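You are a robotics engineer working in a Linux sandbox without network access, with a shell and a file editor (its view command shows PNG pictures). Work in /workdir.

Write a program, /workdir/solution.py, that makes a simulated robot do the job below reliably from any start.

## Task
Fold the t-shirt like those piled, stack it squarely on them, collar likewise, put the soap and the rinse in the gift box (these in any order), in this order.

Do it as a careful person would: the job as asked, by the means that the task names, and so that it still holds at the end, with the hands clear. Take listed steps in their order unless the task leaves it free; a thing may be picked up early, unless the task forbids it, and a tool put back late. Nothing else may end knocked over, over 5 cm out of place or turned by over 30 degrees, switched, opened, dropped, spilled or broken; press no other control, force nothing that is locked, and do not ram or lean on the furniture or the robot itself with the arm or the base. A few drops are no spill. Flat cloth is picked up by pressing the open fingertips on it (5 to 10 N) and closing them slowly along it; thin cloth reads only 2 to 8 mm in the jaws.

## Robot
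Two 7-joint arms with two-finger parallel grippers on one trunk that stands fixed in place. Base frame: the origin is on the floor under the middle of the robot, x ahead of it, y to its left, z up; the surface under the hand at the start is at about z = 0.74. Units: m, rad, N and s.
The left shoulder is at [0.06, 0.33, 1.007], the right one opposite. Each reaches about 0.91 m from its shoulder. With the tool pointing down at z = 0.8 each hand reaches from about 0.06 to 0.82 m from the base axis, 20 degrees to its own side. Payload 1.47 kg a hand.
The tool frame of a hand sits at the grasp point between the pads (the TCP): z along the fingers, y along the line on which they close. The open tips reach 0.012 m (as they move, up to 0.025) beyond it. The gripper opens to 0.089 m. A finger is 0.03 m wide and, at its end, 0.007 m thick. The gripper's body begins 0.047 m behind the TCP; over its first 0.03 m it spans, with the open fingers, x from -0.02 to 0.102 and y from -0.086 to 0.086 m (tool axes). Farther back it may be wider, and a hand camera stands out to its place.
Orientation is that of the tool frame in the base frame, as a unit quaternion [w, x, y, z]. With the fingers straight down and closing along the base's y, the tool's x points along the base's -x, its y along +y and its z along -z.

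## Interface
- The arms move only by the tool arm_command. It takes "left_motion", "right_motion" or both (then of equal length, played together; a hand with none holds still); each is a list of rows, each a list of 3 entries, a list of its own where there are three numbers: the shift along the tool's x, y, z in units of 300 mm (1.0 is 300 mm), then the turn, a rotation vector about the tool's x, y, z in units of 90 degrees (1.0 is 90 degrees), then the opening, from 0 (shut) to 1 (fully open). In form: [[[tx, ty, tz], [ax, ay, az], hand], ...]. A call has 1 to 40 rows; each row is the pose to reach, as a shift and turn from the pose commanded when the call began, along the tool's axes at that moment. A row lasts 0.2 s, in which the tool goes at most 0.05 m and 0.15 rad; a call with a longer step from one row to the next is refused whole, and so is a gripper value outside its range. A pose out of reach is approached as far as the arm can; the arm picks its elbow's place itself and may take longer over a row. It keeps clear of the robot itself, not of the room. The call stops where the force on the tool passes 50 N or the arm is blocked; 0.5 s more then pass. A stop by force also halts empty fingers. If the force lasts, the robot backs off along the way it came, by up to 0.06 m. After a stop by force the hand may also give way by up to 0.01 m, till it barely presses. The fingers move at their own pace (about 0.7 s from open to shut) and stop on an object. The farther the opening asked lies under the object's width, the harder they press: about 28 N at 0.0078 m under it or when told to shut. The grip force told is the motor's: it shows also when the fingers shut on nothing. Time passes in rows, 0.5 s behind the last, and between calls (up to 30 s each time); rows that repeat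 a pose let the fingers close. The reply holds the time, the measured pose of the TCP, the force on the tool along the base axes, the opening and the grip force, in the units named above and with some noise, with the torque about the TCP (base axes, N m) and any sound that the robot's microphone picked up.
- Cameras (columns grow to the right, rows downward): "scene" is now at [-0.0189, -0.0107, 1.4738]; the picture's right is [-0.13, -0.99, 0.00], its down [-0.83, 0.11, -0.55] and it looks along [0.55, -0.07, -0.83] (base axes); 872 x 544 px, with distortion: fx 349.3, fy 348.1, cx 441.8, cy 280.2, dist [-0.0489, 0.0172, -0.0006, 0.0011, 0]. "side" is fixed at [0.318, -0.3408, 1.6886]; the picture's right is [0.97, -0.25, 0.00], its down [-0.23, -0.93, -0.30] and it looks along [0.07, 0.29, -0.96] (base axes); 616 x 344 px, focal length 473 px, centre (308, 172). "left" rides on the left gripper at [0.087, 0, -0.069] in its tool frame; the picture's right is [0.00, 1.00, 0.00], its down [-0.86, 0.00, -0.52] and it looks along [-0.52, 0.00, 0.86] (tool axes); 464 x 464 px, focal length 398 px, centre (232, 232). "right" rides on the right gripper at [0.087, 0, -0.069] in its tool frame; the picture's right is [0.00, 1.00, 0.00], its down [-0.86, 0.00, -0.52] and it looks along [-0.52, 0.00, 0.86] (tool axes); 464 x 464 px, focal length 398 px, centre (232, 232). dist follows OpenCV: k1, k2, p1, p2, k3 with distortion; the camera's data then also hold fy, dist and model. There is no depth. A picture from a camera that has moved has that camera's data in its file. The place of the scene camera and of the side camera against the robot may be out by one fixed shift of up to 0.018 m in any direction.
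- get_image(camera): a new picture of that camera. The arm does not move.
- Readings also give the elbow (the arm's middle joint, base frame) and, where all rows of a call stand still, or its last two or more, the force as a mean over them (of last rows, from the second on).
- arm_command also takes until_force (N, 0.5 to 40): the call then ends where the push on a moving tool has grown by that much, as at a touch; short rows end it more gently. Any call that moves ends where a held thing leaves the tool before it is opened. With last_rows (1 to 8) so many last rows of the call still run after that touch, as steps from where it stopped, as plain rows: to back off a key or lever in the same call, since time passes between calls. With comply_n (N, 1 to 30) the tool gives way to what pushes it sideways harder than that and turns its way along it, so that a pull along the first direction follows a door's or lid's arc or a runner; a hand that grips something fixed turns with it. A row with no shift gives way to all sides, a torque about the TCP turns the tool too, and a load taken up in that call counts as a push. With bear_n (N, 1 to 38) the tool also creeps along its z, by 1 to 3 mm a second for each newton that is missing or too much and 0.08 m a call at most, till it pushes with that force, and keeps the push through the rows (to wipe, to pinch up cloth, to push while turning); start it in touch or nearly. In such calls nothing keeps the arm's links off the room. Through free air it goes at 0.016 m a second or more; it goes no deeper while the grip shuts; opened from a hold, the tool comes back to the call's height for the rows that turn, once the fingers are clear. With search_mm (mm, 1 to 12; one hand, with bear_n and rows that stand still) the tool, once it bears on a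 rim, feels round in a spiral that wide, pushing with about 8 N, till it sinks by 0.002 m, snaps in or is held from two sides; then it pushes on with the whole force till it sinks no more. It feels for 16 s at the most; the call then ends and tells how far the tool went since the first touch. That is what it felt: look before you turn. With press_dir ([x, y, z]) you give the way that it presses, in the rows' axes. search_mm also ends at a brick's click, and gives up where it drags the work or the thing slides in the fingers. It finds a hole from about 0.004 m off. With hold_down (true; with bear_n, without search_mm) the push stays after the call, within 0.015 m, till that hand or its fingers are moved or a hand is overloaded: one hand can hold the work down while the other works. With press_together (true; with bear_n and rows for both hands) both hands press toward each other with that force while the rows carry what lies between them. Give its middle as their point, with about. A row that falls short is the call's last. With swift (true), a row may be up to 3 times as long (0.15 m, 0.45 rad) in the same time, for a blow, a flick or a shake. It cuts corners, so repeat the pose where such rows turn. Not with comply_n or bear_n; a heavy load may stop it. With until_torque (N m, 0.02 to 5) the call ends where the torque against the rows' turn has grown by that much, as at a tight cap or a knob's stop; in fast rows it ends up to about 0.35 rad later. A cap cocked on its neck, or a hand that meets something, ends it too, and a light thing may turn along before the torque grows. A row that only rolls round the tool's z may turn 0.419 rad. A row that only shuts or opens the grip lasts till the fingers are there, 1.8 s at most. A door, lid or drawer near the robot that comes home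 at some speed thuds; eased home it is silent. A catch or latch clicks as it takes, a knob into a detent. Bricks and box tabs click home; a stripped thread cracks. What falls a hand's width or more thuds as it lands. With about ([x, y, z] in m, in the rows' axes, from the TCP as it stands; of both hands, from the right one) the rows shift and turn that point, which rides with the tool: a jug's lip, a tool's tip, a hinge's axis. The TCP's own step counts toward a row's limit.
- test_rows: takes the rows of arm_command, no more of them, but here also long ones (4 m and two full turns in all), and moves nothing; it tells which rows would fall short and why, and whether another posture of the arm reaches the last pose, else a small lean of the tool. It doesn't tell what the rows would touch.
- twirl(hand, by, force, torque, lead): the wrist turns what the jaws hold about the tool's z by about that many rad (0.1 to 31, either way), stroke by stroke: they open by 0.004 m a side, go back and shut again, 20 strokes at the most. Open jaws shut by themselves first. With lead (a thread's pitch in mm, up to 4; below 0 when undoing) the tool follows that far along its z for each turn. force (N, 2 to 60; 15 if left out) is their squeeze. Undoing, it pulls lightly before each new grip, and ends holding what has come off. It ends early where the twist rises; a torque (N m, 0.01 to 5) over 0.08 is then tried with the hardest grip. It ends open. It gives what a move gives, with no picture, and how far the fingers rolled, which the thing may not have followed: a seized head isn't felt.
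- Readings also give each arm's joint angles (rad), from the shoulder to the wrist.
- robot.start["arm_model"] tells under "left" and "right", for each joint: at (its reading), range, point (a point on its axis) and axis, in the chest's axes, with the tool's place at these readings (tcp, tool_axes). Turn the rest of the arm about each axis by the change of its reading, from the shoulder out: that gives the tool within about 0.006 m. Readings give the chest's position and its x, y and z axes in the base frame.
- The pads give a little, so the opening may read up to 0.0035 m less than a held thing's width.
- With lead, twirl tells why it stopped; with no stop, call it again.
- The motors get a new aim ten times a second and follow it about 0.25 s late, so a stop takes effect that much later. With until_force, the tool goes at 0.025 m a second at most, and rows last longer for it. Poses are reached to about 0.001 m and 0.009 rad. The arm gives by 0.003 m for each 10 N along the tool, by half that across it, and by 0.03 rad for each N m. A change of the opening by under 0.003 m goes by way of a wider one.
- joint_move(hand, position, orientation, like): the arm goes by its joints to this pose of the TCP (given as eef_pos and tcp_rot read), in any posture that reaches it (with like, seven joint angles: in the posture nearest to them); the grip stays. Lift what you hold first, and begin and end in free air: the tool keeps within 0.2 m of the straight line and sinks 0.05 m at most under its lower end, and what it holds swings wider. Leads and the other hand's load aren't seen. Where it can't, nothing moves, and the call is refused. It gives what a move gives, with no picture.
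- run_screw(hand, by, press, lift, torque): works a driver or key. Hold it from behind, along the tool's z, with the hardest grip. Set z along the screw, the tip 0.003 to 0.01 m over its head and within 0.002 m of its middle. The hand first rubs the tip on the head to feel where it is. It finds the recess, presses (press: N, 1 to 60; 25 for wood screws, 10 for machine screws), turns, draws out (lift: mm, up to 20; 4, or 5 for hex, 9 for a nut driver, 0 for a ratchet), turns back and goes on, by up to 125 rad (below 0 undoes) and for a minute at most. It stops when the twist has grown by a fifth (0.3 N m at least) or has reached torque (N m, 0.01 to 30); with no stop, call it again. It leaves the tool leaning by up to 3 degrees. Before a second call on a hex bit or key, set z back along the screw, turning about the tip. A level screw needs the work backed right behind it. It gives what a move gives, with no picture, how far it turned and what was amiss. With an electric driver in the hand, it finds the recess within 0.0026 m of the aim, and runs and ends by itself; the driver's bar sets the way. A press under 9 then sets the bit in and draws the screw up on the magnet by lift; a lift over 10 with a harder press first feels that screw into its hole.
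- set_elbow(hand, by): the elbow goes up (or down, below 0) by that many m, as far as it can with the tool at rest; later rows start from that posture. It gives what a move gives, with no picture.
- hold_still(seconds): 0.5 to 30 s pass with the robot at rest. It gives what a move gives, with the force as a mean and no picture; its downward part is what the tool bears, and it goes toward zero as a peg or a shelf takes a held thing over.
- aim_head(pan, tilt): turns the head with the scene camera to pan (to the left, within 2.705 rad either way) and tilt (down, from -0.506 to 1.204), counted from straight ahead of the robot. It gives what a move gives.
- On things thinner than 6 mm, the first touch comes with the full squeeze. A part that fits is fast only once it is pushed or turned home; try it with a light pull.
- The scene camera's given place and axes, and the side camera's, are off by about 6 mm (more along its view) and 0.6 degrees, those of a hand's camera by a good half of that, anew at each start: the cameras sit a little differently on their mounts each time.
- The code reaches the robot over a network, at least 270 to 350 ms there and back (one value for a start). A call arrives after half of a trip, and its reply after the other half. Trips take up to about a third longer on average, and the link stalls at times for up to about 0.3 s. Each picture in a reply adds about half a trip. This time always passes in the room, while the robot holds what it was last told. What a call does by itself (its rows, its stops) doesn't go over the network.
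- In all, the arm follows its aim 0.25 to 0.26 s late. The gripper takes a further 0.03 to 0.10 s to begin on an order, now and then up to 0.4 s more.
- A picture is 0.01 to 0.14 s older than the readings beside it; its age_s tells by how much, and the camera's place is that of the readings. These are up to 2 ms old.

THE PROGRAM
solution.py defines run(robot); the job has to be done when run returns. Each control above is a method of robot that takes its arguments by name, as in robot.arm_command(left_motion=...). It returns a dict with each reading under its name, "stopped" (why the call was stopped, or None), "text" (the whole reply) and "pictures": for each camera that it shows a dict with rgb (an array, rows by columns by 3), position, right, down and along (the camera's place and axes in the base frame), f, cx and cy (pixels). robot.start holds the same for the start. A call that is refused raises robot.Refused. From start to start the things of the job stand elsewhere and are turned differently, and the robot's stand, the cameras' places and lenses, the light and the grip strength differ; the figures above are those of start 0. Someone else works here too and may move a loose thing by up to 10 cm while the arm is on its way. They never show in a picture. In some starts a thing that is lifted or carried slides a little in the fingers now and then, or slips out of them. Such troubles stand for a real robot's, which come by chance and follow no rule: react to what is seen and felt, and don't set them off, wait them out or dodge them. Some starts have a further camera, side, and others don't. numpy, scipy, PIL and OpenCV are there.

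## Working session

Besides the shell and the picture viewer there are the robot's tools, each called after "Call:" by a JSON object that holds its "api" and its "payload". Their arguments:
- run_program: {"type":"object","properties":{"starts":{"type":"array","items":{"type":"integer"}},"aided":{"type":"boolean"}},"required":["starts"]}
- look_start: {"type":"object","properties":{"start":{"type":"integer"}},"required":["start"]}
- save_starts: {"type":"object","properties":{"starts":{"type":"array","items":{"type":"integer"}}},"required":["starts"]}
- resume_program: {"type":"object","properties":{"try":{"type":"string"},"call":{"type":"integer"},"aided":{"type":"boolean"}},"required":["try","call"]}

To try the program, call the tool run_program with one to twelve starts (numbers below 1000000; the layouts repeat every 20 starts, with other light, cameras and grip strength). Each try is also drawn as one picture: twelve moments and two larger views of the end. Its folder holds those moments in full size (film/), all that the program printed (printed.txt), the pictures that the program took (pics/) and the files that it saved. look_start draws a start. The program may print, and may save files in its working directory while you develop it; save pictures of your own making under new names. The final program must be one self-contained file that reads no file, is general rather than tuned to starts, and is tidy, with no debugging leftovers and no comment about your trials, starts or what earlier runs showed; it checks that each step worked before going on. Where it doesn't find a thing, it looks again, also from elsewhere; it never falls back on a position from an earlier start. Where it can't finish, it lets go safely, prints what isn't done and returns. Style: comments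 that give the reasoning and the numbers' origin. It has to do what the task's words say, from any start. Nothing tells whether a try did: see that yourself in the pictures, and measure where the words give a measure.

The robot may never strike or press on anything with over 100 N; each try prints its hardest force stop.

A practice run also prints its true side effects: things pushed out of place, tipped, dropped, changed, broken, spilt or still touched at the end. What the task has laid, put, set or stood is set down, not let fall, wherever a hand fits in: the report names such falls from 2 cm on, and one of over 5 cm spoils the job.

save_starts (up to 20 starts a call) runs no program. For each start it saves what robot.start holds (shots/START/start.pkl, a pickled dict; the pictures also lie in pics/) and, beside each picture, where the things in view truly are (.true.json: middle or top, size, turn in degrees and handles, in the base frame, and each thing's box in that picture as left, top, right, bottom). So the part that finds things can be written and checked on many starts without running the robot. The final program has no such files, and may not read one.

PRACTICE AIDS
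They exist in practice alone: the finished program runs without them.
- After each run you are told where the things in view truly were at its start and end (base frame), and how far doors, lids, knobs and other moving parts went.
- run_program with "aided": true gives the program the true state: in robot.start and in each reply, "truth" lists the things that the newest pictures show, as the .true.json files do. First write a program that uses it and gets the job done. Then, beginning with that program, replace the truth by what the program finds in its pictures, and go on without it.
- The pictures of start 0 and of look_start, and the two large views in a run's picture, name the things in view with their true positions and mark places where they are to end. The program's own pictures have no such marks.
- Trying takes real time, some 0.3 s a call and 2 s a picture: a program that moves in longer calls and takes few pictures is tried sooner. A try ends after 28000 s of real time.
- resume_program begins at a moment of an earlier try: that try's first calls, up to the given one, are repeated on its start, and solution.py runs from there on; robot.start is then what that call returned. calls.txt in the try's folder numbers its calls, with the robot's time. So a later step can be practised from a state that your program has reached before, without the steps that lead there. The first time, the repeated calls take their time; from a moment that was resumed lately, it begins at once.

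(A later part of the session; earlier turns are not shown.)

Call:
{"api": "run_program", "payload": {"starts": [460,462,464,465,466,468,470,472,474,475,478,479], "aided": true}}

```text
start 460: the program ran to its end; ended at 377 s after 170 calls; force stops 0; side effects: none; picture: runs/025_start460/film.png
truly, at the start (base frame, m): tie-dyed t-shirt middle [0.455, 0.016, 0.772], its own corners (two of the hem, then the upper outer ends) [[0.534, 0.02, 0.741], [0.462, 0.012, 0.741], [0.406, 0.114, 0.741], [0.51, -0.061, 0.741]], the middle of its top edge [0.371, 0.038, 0.745], 21% lying open; soap middle [0.541, -0.335, 0.761], turned -105.0 degrees; gift box top [0.348, -0.294, 0.753], turned -93.0 degrees; rinse middle [0.579, -0.168, 0.758], turned 179.0 degrees; bandana middle [0.586, -0.46, 0.765], its own corners [[0.565, -0.48, 0.741], [0.492, -0.407, 0.747], [0.572, -0.509, 0.765], [0.708, -0.466, 0.741]], 17% lying open; gift board middle [0.418, -0.297, 0.744], turned -93.0 degrees; gift box middle [0.348, -0.294, 0.766], turned -93.0 degrees
truly, at the end (base frame, m): tie-dyed t-shirt middle [0.414, 0.403, 0.826], its own corners (two of the hem, then the upper outer ends) [[0.492, 0.39, 0.832], [0.45, 0.341, 0.829], [0.436, 0.383, 0.816], [0.451, 0.452, 0.831]], the middle of its top edge [0.516, 0.348, 0.813], 27% lying open; soap middle [0.375, -0.309, 0.765], turned -92.0 degrees; gift box top [0.348, -0.292, 0.753], turned -93.0 degrees; rinse middle [0.333, -0.268, 0.771], turned 87.0 degrees; bandana middle [0.586, -0.46, 0.765], its own corners [[0.565, -0.48, 0.741], [0.492, -0.407, 0.747], [0.572, -0.509, 0.765], [0.708, -0.466, 0.741]], 17% lying open; folded stock shirt middle [0.422, 0.398, 0.801], turned -114.0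 degrees; folded stock shirt middle [0.419, 0.393, 0.78], turned -113.0 degrees; folded stock shirt middle [0.428, 0.397, 0.759], turned -115.0 degrees; market board middle [0.426, 0.395, 0.744], turned -114.0 degrees; gift board middle [0.418, -0.297, 0.744], turned -93.0 degrees; gift box middle [0.348, -0.292, 0.766], turned -93.0 degrees

start 462: the program ran to its end; ended at 508 s after 244 calls; force stops 0; side effects: none; picture: runs/025_start462/film.png
truly, at the start (base frame, m): tie-dyed t-shirt middle [0.555, -0.084, 0.772], its own corners (two of the hem, then the upper outer ends) [[0.634, -0.079, 0.741], [0.562, -0.088, 0.741], [0.506, 0.014, 0.741], [0.61, -0.161, 0.741]], the middle of its top edge [0.471, -0.062, 0.745], 21% lying open; soap middle [0.632, -0.292, 0.758], turned 132.0 degrees; gift box top [0.431, -0.393, 0.753], turned -89.0 degrees; rinse middle [0.666, -0.431, 0.785], turned -140.0 degrees; gift box middle [0.431, -0.393, 0.766], turned -89.0 degrees; gift board middle [0.501, -0.392, 0.744], turned -89.0 degrees; folded stock shirt middle [0.525, 0.205, 0.801], turned -87.0 degrees; folded stock shirt middle [0.524, 0.199, 0.78], turned -86.0 degrees; folded stock shirt middle [0.536, 0.206, 0.759], turned -89.0 degrees; market board middle [0.529, 0.204, 0.744], turned -87.0 degrees; bandana middle [0.686, -0.56, 0.765], its own corners [[0.665, -0.58, 0.741], [0.592, -0.507, 0.747], [0.672, -0.609, 0.765], [0.809, -0.566, 0.741]], 17% lying open
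truly, at the end (base frame, m): tie-dyed t-shirt middle [0.518, 0.212, 0.825], its own corners (two of the hem, then the upper outer ends) [[0.614, 0.291, 0.811], [0.604, 0.189, 0.818], [0.544, 0.182, 0.82], [0.518, 0.204, 0.826]], the middle of its top edge [0.625, 0.249, 0.816], 28% lying open; soap middle [0.461, -0.409, 0.765], turned 90.0 degrees; gift box top [0.43, -0.394, 0.753], turned -90.0 degrees; rinse middle [0.393, -0.385, 0.789], turned -137.0 degrees; bandana middle [0.686, -0.56, 0.765], its own corners [[0.665, -0.58, 0.741], [0.592, -0.507, 0.747], [0.672, -0.609, 0.765], [0.809, -0.566, 0.741]], 17% lying open; gift board middle [0.501, -0.392, 0.744], turned -89.0 degrees; folded stock shirt middle [0.524, 0.205, 0.801], turned -87.0 degrees; gift box middle [0.43, -0.394, 0.766], turned -90.0 degrees; folded stock shirt middle [0.524, 0.199, 0.78], turned -86.0 degrees; folded stock shirt middle [0.536, 0.206, 0.759], turned -89.0 degrees; market board middle [0.529, 0.204, 0.744], turned -87.0 degrees

start 464: the program ran to its end; ended at 460 s after 205 calls; force stops 0; side effects: none; picture: runs/025_start464/film.png
truly, at the start (base frame, m): tie-dyed t-shirt middle [0.461, 0.034, 0.772], its own corners (two of the hem, then the upper outer ends) [[0.382, 0.03, 0.741], [0.454, 0.038, 0.741], [0.51, -0.064, 0.741], [0.406, 0.111, 0.741]], the middle of its top edge [0.545, 0.012, 0.745], 20% lying open; soap middle [0.454, -0.135, 0.752], turned 34.0 degrees; gift box top [0.354, -0.31, 0.753], turned -88.0 degrees; rinse middle [0.472, -0.336, 0.785], turned -168.0 degrees; bandana middle [0.586, -0.46, 0.765], its own corners [[0.565, -0.48, 0.741], [0.492, -0.407, 0.747], [0.572, -0.509, 0.765], [0.708, -0.466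, 0.741]], 17% lying open; gift board middle [0.424, -0.308, 0.744], turned -88.0 degrees; gift box middle [0.354, -0.31, 0.766], turned -88.0 degrees
truly, at the end (base frame, m): tie-dyed t-shirt middle [0.419, 0.337, 0.824], its own corners (two of the hem, then the upper outer ends) [[0.501, 0.401, 0.813], [0.491, 0.364, 0.833], [0.467, 0.334, 0.83], [0.432, 0.368, 0.824]], the middle of its top edge [0.517, 0.381, 0.815], 28% lying open; soap middle [0.323, -0.324, 0.765], turned 92.0 degrees; gift box top [0.354, -0.308, 0.753], turned -88.0 degrees; rinse middle [0.39, -0.311, 0.789], turned -166.0 degrees; bandana middle [0.586, -0.46, 0.765], its own corners [[0.565, -0.48, 0.741], [0.492, -0.407, 0.747], [0.572, -0.509, 0.765], [0.708, -0.466, 0.741]], 17% lying open; folded stock shirt middle [0.421, 0.337, 0.801], turned -68.0 degrees; folded stock shirt middle [0.423, 0.332, 0.78], turned -67.0 degrees; folded stock shirt middle [0.43, 0.339, 0.759], turned -70.0 degrees; market board middle [0.426, 0.338, 0.744], turned -69.0 degrees; gift board middle [0.424, -0.308, 0.744], turned -88.0 degrees; gift box middle [0.354, -0.308, 0.766], turned -88.0 degrees

start 465: the program ran to its end; ended at 431 s after 202 calls; force stops 0; side effects: none; picture: runs/025_start465/film.png
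truly, at the start (base frame, m): tie-dyed t-shirt middle [0.461, 0.084, 0.772], its own corners (two of the hem, then the upper outer ends) [[0.382, 0.08, 0.741], [0.454, 0.088, 0.741], [0.51, -0.014, 0.741], [0.406, 0.161, 0.741]], the middle of its top edge [0.545, 0.062, 0.745], 20% lying open; soap middle [0.596, -0.143, 0.757], turned 165.0 degrees; gift box top [0.34, -0.207, 0.753], turned -97.0 degrees; rinse middle [0.466, -0.158, 0.785], turned -150.0 degrees; gift box middle [0.34, -0.207, 0.766], turned -97.0 degrees; gift board middle [0.409, -0.215, 0.744], turned -97.0 degrees; bandana middle [0.586, -0.41, 0.765], its own corners [[0.565, -0.43, 0.741], [0.492, -0.357, 0.747], [0.572, -0.459, 0.765], [0.708, -0.416, 0.741]], 17% lying open
truly, at the end (base frame, m): tie-dyed t-shirt middle [0.41, 0.476, 0.825], its own corners (two of the hem, then the upper outer ends) [[0.546, 0.532, 0.821], [0.488, 0.437, 0.83], [0.451, 0.457, 0.816], [0.392, 0.469, 0.819]], the middle of its top edge [0.511, 0.448, 0.82], 28% lying open; soap middle [0.361, -0.227, 0.765], turned 83.0 degrees; gift box top [0.34, -0.207, 0.753], turned -97.0 degrees; rinse middle [0.301, -0.193, 0.789], turned -157.0 degrees; bandana middle [0.586, -0.411, 0.764], its own corners [[0.565, -0.43, 0.741], [0.491, -0.36, 0.747], [0.574, -0.461, 0.764], [0.708, -0.416, 0.741]], 17% lying open; folded stock shirt middle [0.409, 0.48, 0.801], turned -104.0 degrees; folded stock shirt middle [0.407, 0.475, 0.78], turned -103.0 degrees; folded stock shirt middle [0.417, 0.474, 0.759], turned -106.0 degrees; market board middle [0.414, 0.478, 0.744], turned -104.0 degrees; gift board middle [0.409, -0.215, 0.744], turned -97.0 degrees

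start 466: the program ran to its end; ended at 406 s after 185 calls; force stops 0; side effects: none; picture: runs/025_start466/film.png
truly, at the start (base frame, m): tie-dyed t-shirt middle [0.455, 0.016, 0.772], its own corners (two of the hem, then the upper outer ends) [[0.534, 0.021, 0.741], [0.462, 0.012, 0.741], [0.406, 0.114, 0.741], [0.51, -0.061, 0.741]], the middle of its top edge [0.371, 0.038, 0.745], 21% lying open; soap middle [0.596, -0.292, 0.759], turned -88.0 degrees; gift box top [0.348, -0.273, 0.753], turned -88.0 degrees; rinse middle [0.564, -0.217, 0.785], turned -61.0 degrees; bandana middle [0.586, -0.46, 0.765], its own corners [[0.565, -0.48, 0.741], [0.492, -0.407, 0.747], [0.572, -0.509, 0.765], [0.708, -0.466, 0.741]], 17% lying open; gift board middle [0.418, -0.271, 0.744], turned -88.0 degrees; gift box middle [0.348, -0.273, 0.766], turned -88.0 degrees; folded stock shirt middle [0.423, 0.417, 0.801], turned -109.0 degrees; folded stock shirt middle [0.42, 0.411, 0.78], turned -107.0 degrees; folded stock shirt middle [0.43, 0.413, 0.759], turned -110.0 degrees; market board middle [0.427, 0.414, 0.744], turned -109.0 degrees
truly, at the end (base frame, m): tie-dyed t-shirt middle [0.42, 0.417, 0.826], its own corners (two of the hem, then the upper outer ends) [[0.51, 0.423, 0.828], [0.48, 0.38, 0.821], [0.45, 0.434, 0.836], [0.423, 0.43, 0.816]], the middle of its top edge [0.526, 0.372, 0.813], 26% lying open; soap middle [0.319, -0.299, 0.765], turned -87.0 degrees; gift box top [0.349, -0.275, 0.753], turned -87.0 degrees; rinse middle [0.383, -0.272, 0.789], turned -34.0 degrees; bandana middle [0.586, -0.46, 0.765], its own corners [[0.565, -0.48, 0.741], [0.492, -0.407, 0.747], [0.572, -0.509, 0.765], [0.708, -0.466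, 0.741]], 17% lying open; folded stock shirt middle [0.423, 0.417, 0.801], turned -109.0 degrees; folded stock shirt middle [0.42, 0.411, 0.78], turned -107.0 degrees; folded stock shirt middle [0.43, 0.413, 0.759], turned -110.0 degrees; market board middle [0.427, 0.414, 0.744], turned -109.0 degrees; gift board middle [0.418, -0.271, 0.744], turned -88.0 degrees; gift box middle [0.349, -0.275, 0.766], turned -87.0 degrees

start 468: the program ran to its end; ended at 375 s after 168 calls; force stops 0; side effects: none; picture: runs/025_start468/film.png
truly, at the start (base frame, m): tie-dyed t-shirt middle [0.455, -0.034, 0.772], its own corners (two of the hem, then the upper outer ends) [[0.534, -0.029, 0.741], [0.462, -0.038, 0.741], [0.406, 0.064, 0.741], [0.51, -0.111, 0.741]], the middle of its top edge [0.371, -0.012, 0.745], 21% lying open; soap middle [0.586, -0.302, 0.758], turned -127.0 degrees; gift box top [0.332, -0.334, 0.753], turned -92.0 degrees; rinse middle [0.398, -0.469, 0.758], turned 174.0 degrees; bandana middle [0.586, -0.51, 0.765], its own corners [[0.565, -0.53, 0.741], [0.492, -0.457, 0.747], [0.572, -0.559, 0.765], [0.709, -0.516, 0.741]], 17% lying open; gift board middle [0.402, -0.337, 0.744], turned -92.0 degrees; gift box middle [0.332, -0.334, 0.766], turned -92.0 degrees
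truly, at the end (base frame, m): tie-dyed t-shirt middle [0.437, 0.362, 0.828], its own corners (two of the hem, then the upper outer ends) [[0.527, 0.348, 0.821], [0.442, 0.271, 0.82], [0.476, 0.356, 0.824], [0.451, 0.3, 0.831]], the middle of its top edge [0.538, 0.319, 0.812], 24% lying open; soap middle [0.362, -0.352, 0.765], turned -96.0 degrees; gift box top [0.329, -0.334, 0.753], turned -92.0 degrees; rinse middle [0.294, -0.328, 0.771], turned 177.0 degrees; bandana middle [0.586, -0.51, 0.765], its own corners [[0.565, -0.53, 0.741], [0.492, -0.457, 0.747], [0.572, -0.559, 0.765], [0.709, -0.516, 0.741]], 17% lying open; folded stock shirt middle [0.437, 0.366, 0.801], turned -115.0 degrees; folded stock shirt middle [0.434, 0.361, 0.78], turned -114.0 degrees; folded stock shirt middle [0.443, 0.366, 0.759], turned -116.0 degrees; market board middle [0.44, 0.363, 0.744], turned -115.0 degrees; gift board middle [0.402, -0.337, 0.744], turned -92.0 degrees; gift box middle [0.329, -0.334, 0.766], turned -92.0 degrees

start 470: the program ran to its end; ended at 413 s after 183 calls; force stops 0; side effects: none; picture: runs/025_start470/film.png
truly, at the start (base frame, m): tie-dyed t-shirt middle [0.461, -0.066, 0.772], its own corners (two of the hem, then the upper outer ends) [[0.382, -0.07, 0.741], [0.454, -0.062, 0.741], [0.51, -0.164, 0.741], [0.406, 0.011, 0.741]], the middle of its top edge [0.545, -0.088, 0.745], 20% lying open; soap middle [0.458, -0.242, 0.752], turned 67.0 degrees; gift box top [0.372, -0.39, 0.753], turned -93.0 degrees; rinse middle [0.489, -0.342, 0.785], turned -112.0 degrees; gift box middle [0.372, -0.39, 0.766], turned -93.0 degrees; gift board middle [0.442, -0.394, 0.744], turned -93.0 degrees; bandana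 middle [0.586, -0.56, 0.765], its own corners [[0.565, -0.58, 0.741], [0.492, -0.507, 0.747], [0.572, -0.609, 0.765], [0.708, -0.566, 0.741]], 17% lying open; folded stock shirt middle [0.414, 0.282, 0.801], turned -81.0 degrees; folded stock shirt middle [0.414, 0.276, 0.78], turned -80.0 degrees
truly, at the end (base frame, m): tie-dyed t-shirt middle [0.419, 0.279, 0.825], its own corners (two of the hem, then the upper outer ends) [[0.514, 0.325, 0.822], [0.508, 0.279, 0.823], [0.423, 0.239, 0.827], [0.423, 0.327, 0.82]], the middle of its top edge [0.525, 0.279, 0.817], 26% lying open; soap middle [0.402, -0.411, 0.765], turned 86.0 degrees; gift box top [0.372, -0.39, 0.753], turned -93.0 degrees; rinse middle [0.337, -0.388, 0.789], turned -93.0 degrees; bandana middle [0.586, -0.56, 0.765], its own corners [[0.565, -0.58, 0.741], [0.492, -0.507, 0.747], [0.572, -0.609, 0.765], [0.708, -0.566, 0.741]], 17% lying open; gift board middle [0.442, -0.394, 0.744], turned -93.0 degrees; folded stock shirt middle [0.413, 0.282, 0.801], turned -81.0 degrees; folded stock shirt middle [0.414, 0.276, 0.78], turned -80.0 degrees; folded stock shirt middle [0.425, 0.288, 0.759], turned -82.0 degrees; market board middle [0.418, 0.282, 0.744], turned -81.0 degrees; gift box middle [0.372, -0.39, 0.766], turned -93.0 degrees

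start 472: the program ran to its end; ended at 387 s after 173 calls; force stops 0; side effects: none; picture: runs/025_start472/film.png
truly, at the start (base frame, m): tie-dyed t-shirt middle [0.505, 0.016, 0.772], its own corners (two of the hem, then the upper outer ends) [[0.584, 0.021, 0.741], [0.512, 0.012, 0.741], [0.456, 0.114, 0.741], [0.56, -0.061, 0.741]], the middle of its top edge [0.421, 0.038, 0.745], 21% lying open; soap middle [0.537, -0.272, 0.761], turned 150.0 degrees; gift box top [0.398, -0.283, 0.753], turned -90.0 degrees; rinse middle [0.689, -0.236, 0.758], turned 89.0 degrees; gift box middle [0.398, -0.283, 0.766], turned -90.0 degrees; gift board middle [0.468, -0.283, 0.744], turned -90.0 degrees; bandana middle [0.636, -0.46, 0.765], its own corners [[0.615, -0.48, 0.741], [0.542, -0.407, 0.747], [0.622, -0.509, 0.765], [0.758, -0.466, 0.741]], 17% lying open; folded stock shirt middle [0.419, 0.395, 0.801], turned -95.0 degrees; folded stock shirt middle [0.417, 0.389, 0.78], turned -94.0 degrees; folded stock shirt middle [0.427, 0.388, 0.759], turned -97.0 degrees
truly, at the end (base frame, m): tie-dyed t-shirt middle [0.41, 0.393, 0.827], its own corners (two of the hem, then the upper outer ends) [[0.506, 0.437, 0.814], [0.474, 0.384, 0.822], [0.415, 0.34, 0.83], [0.447, 0.445, 0.828]], the middle of its top edge [0.521, 0.374, 0.815], 26% lying open; soap middle [0.435, -0.298, 0.765], turned 89.0 degrees; gift box top [0.398, -0.283, 0.753], turned -90.0 degrees; rinse middle [0.368, -0.28, 0.771], turned 0.0 degrees; bandana middle [0.636, -0.46, 0.765], its own corners [[0.615, -0.48, 0.741], [0.542, -0.407, 0.747], [0.622, -0.509, 0.765], [0.758, -0.466, 0.741]], 17% lying open; folded stock shirt middle [0.418, 0.395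, 0.801], turned -95.0 degrees; folded stock shirt middle [0.417, 0.389, 0.78], turned -94.0 degrees; folded stock shirt middle [0.427, 0.388, 0.759], turned -97.0 degrees; gift board middle [0.468, -0.283, 0.744], turned -90.0 degrees; market board middle [0.423, 0.393, 0.744], turned -95.0 degrees; gift box middle [0.398, -0.283, 0.766], turned -90.0 degrees

start 474: the program ran to its end; ended at 533 s after 245 calls; force stops 1, the hardest at 50 N; side effects: none; picture: runs/025_start474/film.png
truly, at the start (base frame, m): tie-dyed t-shirt middle [0.555, -0.084, 0.772], its own corners (two of the hem, then the upper outer ends) [[0.634, -0.079, 0.741], [0.562, -0.088, 0.741], [0.506, 0.014, 0.741], [0.61, -0.161, 0.741]], the middle of its top edge [0.471, -0.062, 0.745], 21% lying open; soap middle [0.682, -0.353, 0.761], turned 8.0 degrees; gift box top [0.524, -0.321, 0.753], turned -179.0 degrees; rinse middle [0.65, -0.227, 0.776], turned 119.0 degrees; folded stock shirt middle [0.522, 0.219, 0.801], turned -97.0 degrees; folded stock shirt middle [0.52, 0.213, 0.78], turned -95.0 degrees; folded stock shirt middle [0.53, 0.211, 0.759], turned -98.0 degrees; market board middle [0.526, 0.217, 0.744], turned -97.0 degrees; gift box middle [0.524, -0.321, 0.766], turned -179.0 degrees; gift board middle [0.518, -0.383, 0.744], turned -90.0 degrees
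truly, at the end (base frame, m): tie-dyed t-shirt middle [0.513, 0.215, 0.825], its own corners (two of the hem, then the upper outer ends) [[0.631, 0.227, 0.825], [0.556, 0.124, 0.828], [0.52, 0.198, 0.819], [0.514, 0.257, 0.821]], the middle of its top edge [0.603, 0.193, 0.821], 26% lying open; soap middle [0.549, -0.348, 0.765], turned 0.0 degrees; gift box top [0.529, -0.322, 0.753], turned -180.0 degrees; rinse middle [0.544, -0.286, 0.789], turned -129.0 degrees; bandana middle [0.686, -0.56, 0.765], its own corners [[0.665, -0.58, 0.741], [0.594, -0.506, 0.747], [0.672, -0.609, 0.765], [0.809, -0.566, 0.741]], 17% lying open; gift board middle [0.534, -0.384, 0.744], turned -92.0 degrees; gift box middle [0.529, -0.322, 0.766], turned -180.0 degrees; folded stock shirt middle [0.522, 0.219, 0.801], turned -96.0 degrees; folded stock shirt middle [0.52, 0.213, 0.78], turned -95.0 degrees; folded stock shirt middle [0.53, 0.211, 0.759], turned -98.0 degrees; market board middle [0.526, 0.217, 0.744], turned -97.0 degrees

start 475: the program ran to its end; ended at 380 s after 170 calls; force stops 0; side effects: none; picture: runs/025_start475/film.png
truly, at the start (base frame, m): tie-dyed t-shirt middle [0.461, -0.016, 0.772], its own corners (two of the hem, then the upper outer ends) [[0.382, -0.02, 0.741], [0.454, -0.012, 0.741], [0.51, -0.114, 0.741], [0.406, 0.061, 0.741]], the middle of its top edge [0.545, -0.038, 0.745], 20% lying open; soap middle [0.611, -0.237, 0.757], turned 171.0 degrees; gift box top [0.357, -0.313, 0.753], turned -90.0 degrees; rinse middle [0.656, -0.345, 0.758], turned -87.0 degrees; bandana middle [0.586, -0.51, 0.765], its own corners [[0.565, -0.53, 0.741], [0.492, -0.457, 0.747], [0.572, -0.559, 0.765], [0.709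, -0.516, 0.741]], 17% lying open; gift board middle [0.427, -0.313, 0.744], turned -90.0 degrees; gift box middle [0.357, -0.313, 0.766], turned -90.0 degrees; folded stock shirt middle [0.42, 0.308, 0.801], turned -88.0 degrees; folded stock shirt middle [0.419, 0.302, 0.78], turned -87.0 degrees
truly, at the end (base frame, m): tie-dyed t-shirt middle [0.416, 0.308, 0.827], its own corners (two of the hem, then the upper outer ends) [[0.5, 0.333, 0.821], [0.454, 0.228, 0.822], [0.433, 0.259, 0.834], [0.416, 0.332, 0.833]], the middle of its top edge [0.523, 0.321, 0.815], 25% lying open; soap middle [0.39, -0.31, 0.765], turned 89.0 degrees; gift box top [0.36, -0.298, 0.753], turned -90.0 degrees; rinse middle [0.327, -0.279, 0.771], turned 0.0 degrees; bandana middle [0.586, -0.51, 0.765], its own corners [[0.565, -0.53, 0.741], [0.492, -0.457, 0.747], [0.572, -0.559, 0.765], [0.709, -0.516, 0.741]], 17% lying open; folded stock shirt middle [0.416, 0.308, 0.801], turned -89.0 degrees; folded stock shirt middle [0.416, 0.302, 0.78], turned -87.0 degrees; folded stock shirt middle [0.427, 0.308, 0.759], turned -90.0 degrees; market board middle [0.424, 0.307, 0.744], turned -88.0 degrees; gift board middle [0.43, -0.297, 0.744], turned -90.0 degrees; gift box middle [0.36, -0.298, 0.766], turned -90.0 degrees

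start 478: the program ran to its end; ended at 408 s after 180 calls; force stops 0; side effects: none; picture: runs/025_start478/film.png
truly, at the start (base frame, m): tie-dyed t-shirt middle [0.511, 0.034, 0.772], its own corners (two of the hem, then the upper outer ends) [[0.432, 0.03, 0.741], [0.504, 0.038, 0.741], [0.56, -0.064, 0.741], [0.456, 0.111, 0.741]], the middle of its top edge [0.595, 0.012, 0.745], 20% lying open; soap middle [0.666, -0.233, 0.758], turned -111.0 degrees; gift box top [0.411, -0.288, 0.753], turned -87.0 degrees; rinse middle [0.536, -0.31, 0.785], turned -157.0 degrees; gift box middle [0.411, -0.288, 0.766], turned -87.0 degrees; gift board middle [0.481, -0.285, 0.744], turned -87.0 degrees; bandana middle [0.636, -0.46, 0.765], its own corners [[0.615, -0.48, 0.741], [0.542, -0.407, 0.747], [0.622, -0.509, 0.765], [0.758, -0.466, 0.741]], 17% lying open; folded stock shirt middle [0.466, 0.351, 0.801], turned -109.0 degrees
truly, at the end (base frame, m): tie-dyed t-shirt middle [0.458, 0.353, 0.825], its own corners (two of the hem, then the upper outer ends) [[0.55, 0.363, 0.815], [0.509, 0.32, 0.817], [0.446, 0.249, 0.805], [0.487, 0.389, 0.83]], the middle of its top edge [0.578, 0.343, 0.813], 29% lying open; soap middle [0.382, -0.297, 0.765], turned -87.0 degrees; gift box top [0.411, -0.288, 0.753], turned -87.0 degrees; rinse middle [0.447, -0.287, 0.789], turned -152.0 degrees; bandana middle [0.636, -0.46, 0.765], its own corners [[0.615, -0.48, 0.741], [0.542, -0.407, 0.747], [0.622, -0.509, 0.765], [0.758, -0.466, 0.741]], 17% lying open; folded stock shirt middle [0.466, 0.351, 0.801], turned -109.0 degrees; folded stock shirt middle [0.464, 0.346, 0.78], turned -108.0 degrees; folded stock shirt middle [0.473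, 0.348, 0.759], turned -111.0 degrees; market board middle [0.47, 0.349, 0.744], turned -109.0 degrees; gift board middle [0.481, -0.285, 0.744], turned -87.0 degrees; gift box middle [0.411, -0.288, 0.766], turned -87.0 degrees

start 479: the program ran to its end; ended at 419 s after 193 calls; force stops 0; side effects: none; picture: runs/025_start479/film.png
truly, at the start (base frame, m): tie-dyed t-shirt middle [0.461, 0.034, 0.772], its own corners (two of the hem, then the upper outer ends) [[0.382, 0.03, 0.741], [0.454, 0.038, 0.741], [0.51, -0.064, 0.741], [0.406, 0.111, 0.741]], the middle of its top edge [0.545, 0.012, 0.745], 20% lying open; soap middle [0.6, -0.284, 0.758], turned -145.0 degrees; gift box top [0.35, -0.304, 0.753], turned -91.0 degrees; rinse middle [0.479, -0.177, 0.776], turned 48.0 degrees; gift box middle [0.35, -0.304, 0.766], turned -91.0 degrees; gift board middle [0.42, -0.305, 0.744], turned -91.0 degrees; bandana middle [0.586, -0.46, 0.765], its own corners [[0.565, -0.48, 0.741], [0.492, -0.407, 0.747], [0.572, -0.509, 0.765], [0.708, -0.466, 0.741]], 17% lying open; folded stock shirt middle [0.409, 0.353, 0.801], turned -95.0 degrees; folded stock shirt middle [0.408, 0.348, 0.78], turned -94.0 degrees; folded stock shirt middle [0.418, 0.346, 0.759], turned -97.0 degrees; market board middle [0.413, 0.352, 0.744], turned -95.0 degrees
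truly, at the end (base frame, m): tie-dyed t-shirt middle [0.4, 0.352, 0.825], its own corners (two of the hem, then the upper outer ends) [[0.498, 0.376, 0.824], [0.468, 0.322, 0.829], [0.386, 0.305, 0.823], [0.444, 0.387, 0.824]], the middle of its top edge [0.516, 0.366, 0.817], 27% lying open; soap middle [0.381, -0.303, 0.765], turned -90.0 degrees; gift box top [0.352, -0.289, 0.753], turned -90.0 degrees; rinse middle [0.317, -0.277, 0.789], turned 71.0 degrees; bandana middle [0.586, -0.46, 0.765], its own corners [[0.565, -0.48, 0.741], [0.492, -0.407, 0.747], [0.572, -0.509, 0.765], [0.708, -0.466, 0.741]], 17% lying open; folded stock shirt middle [0.409, 0.353, 0.801], turned -95.0 degrees; folded stock shirt middle [0.408, 0.348, 0.78], turned -94.0 degrees; folded stock shirt middle [0.418, 0.346, 0.759], turned -97.0 degrees; market board middle [0.413, 0.352, 0.744], turned -95.0 degrees; gift board middle [0.422, -0.289, 0.744], turned -90.0 degrees; gift box middle [0.352, -0.289, 0.766], turned -90.0 degrees
```

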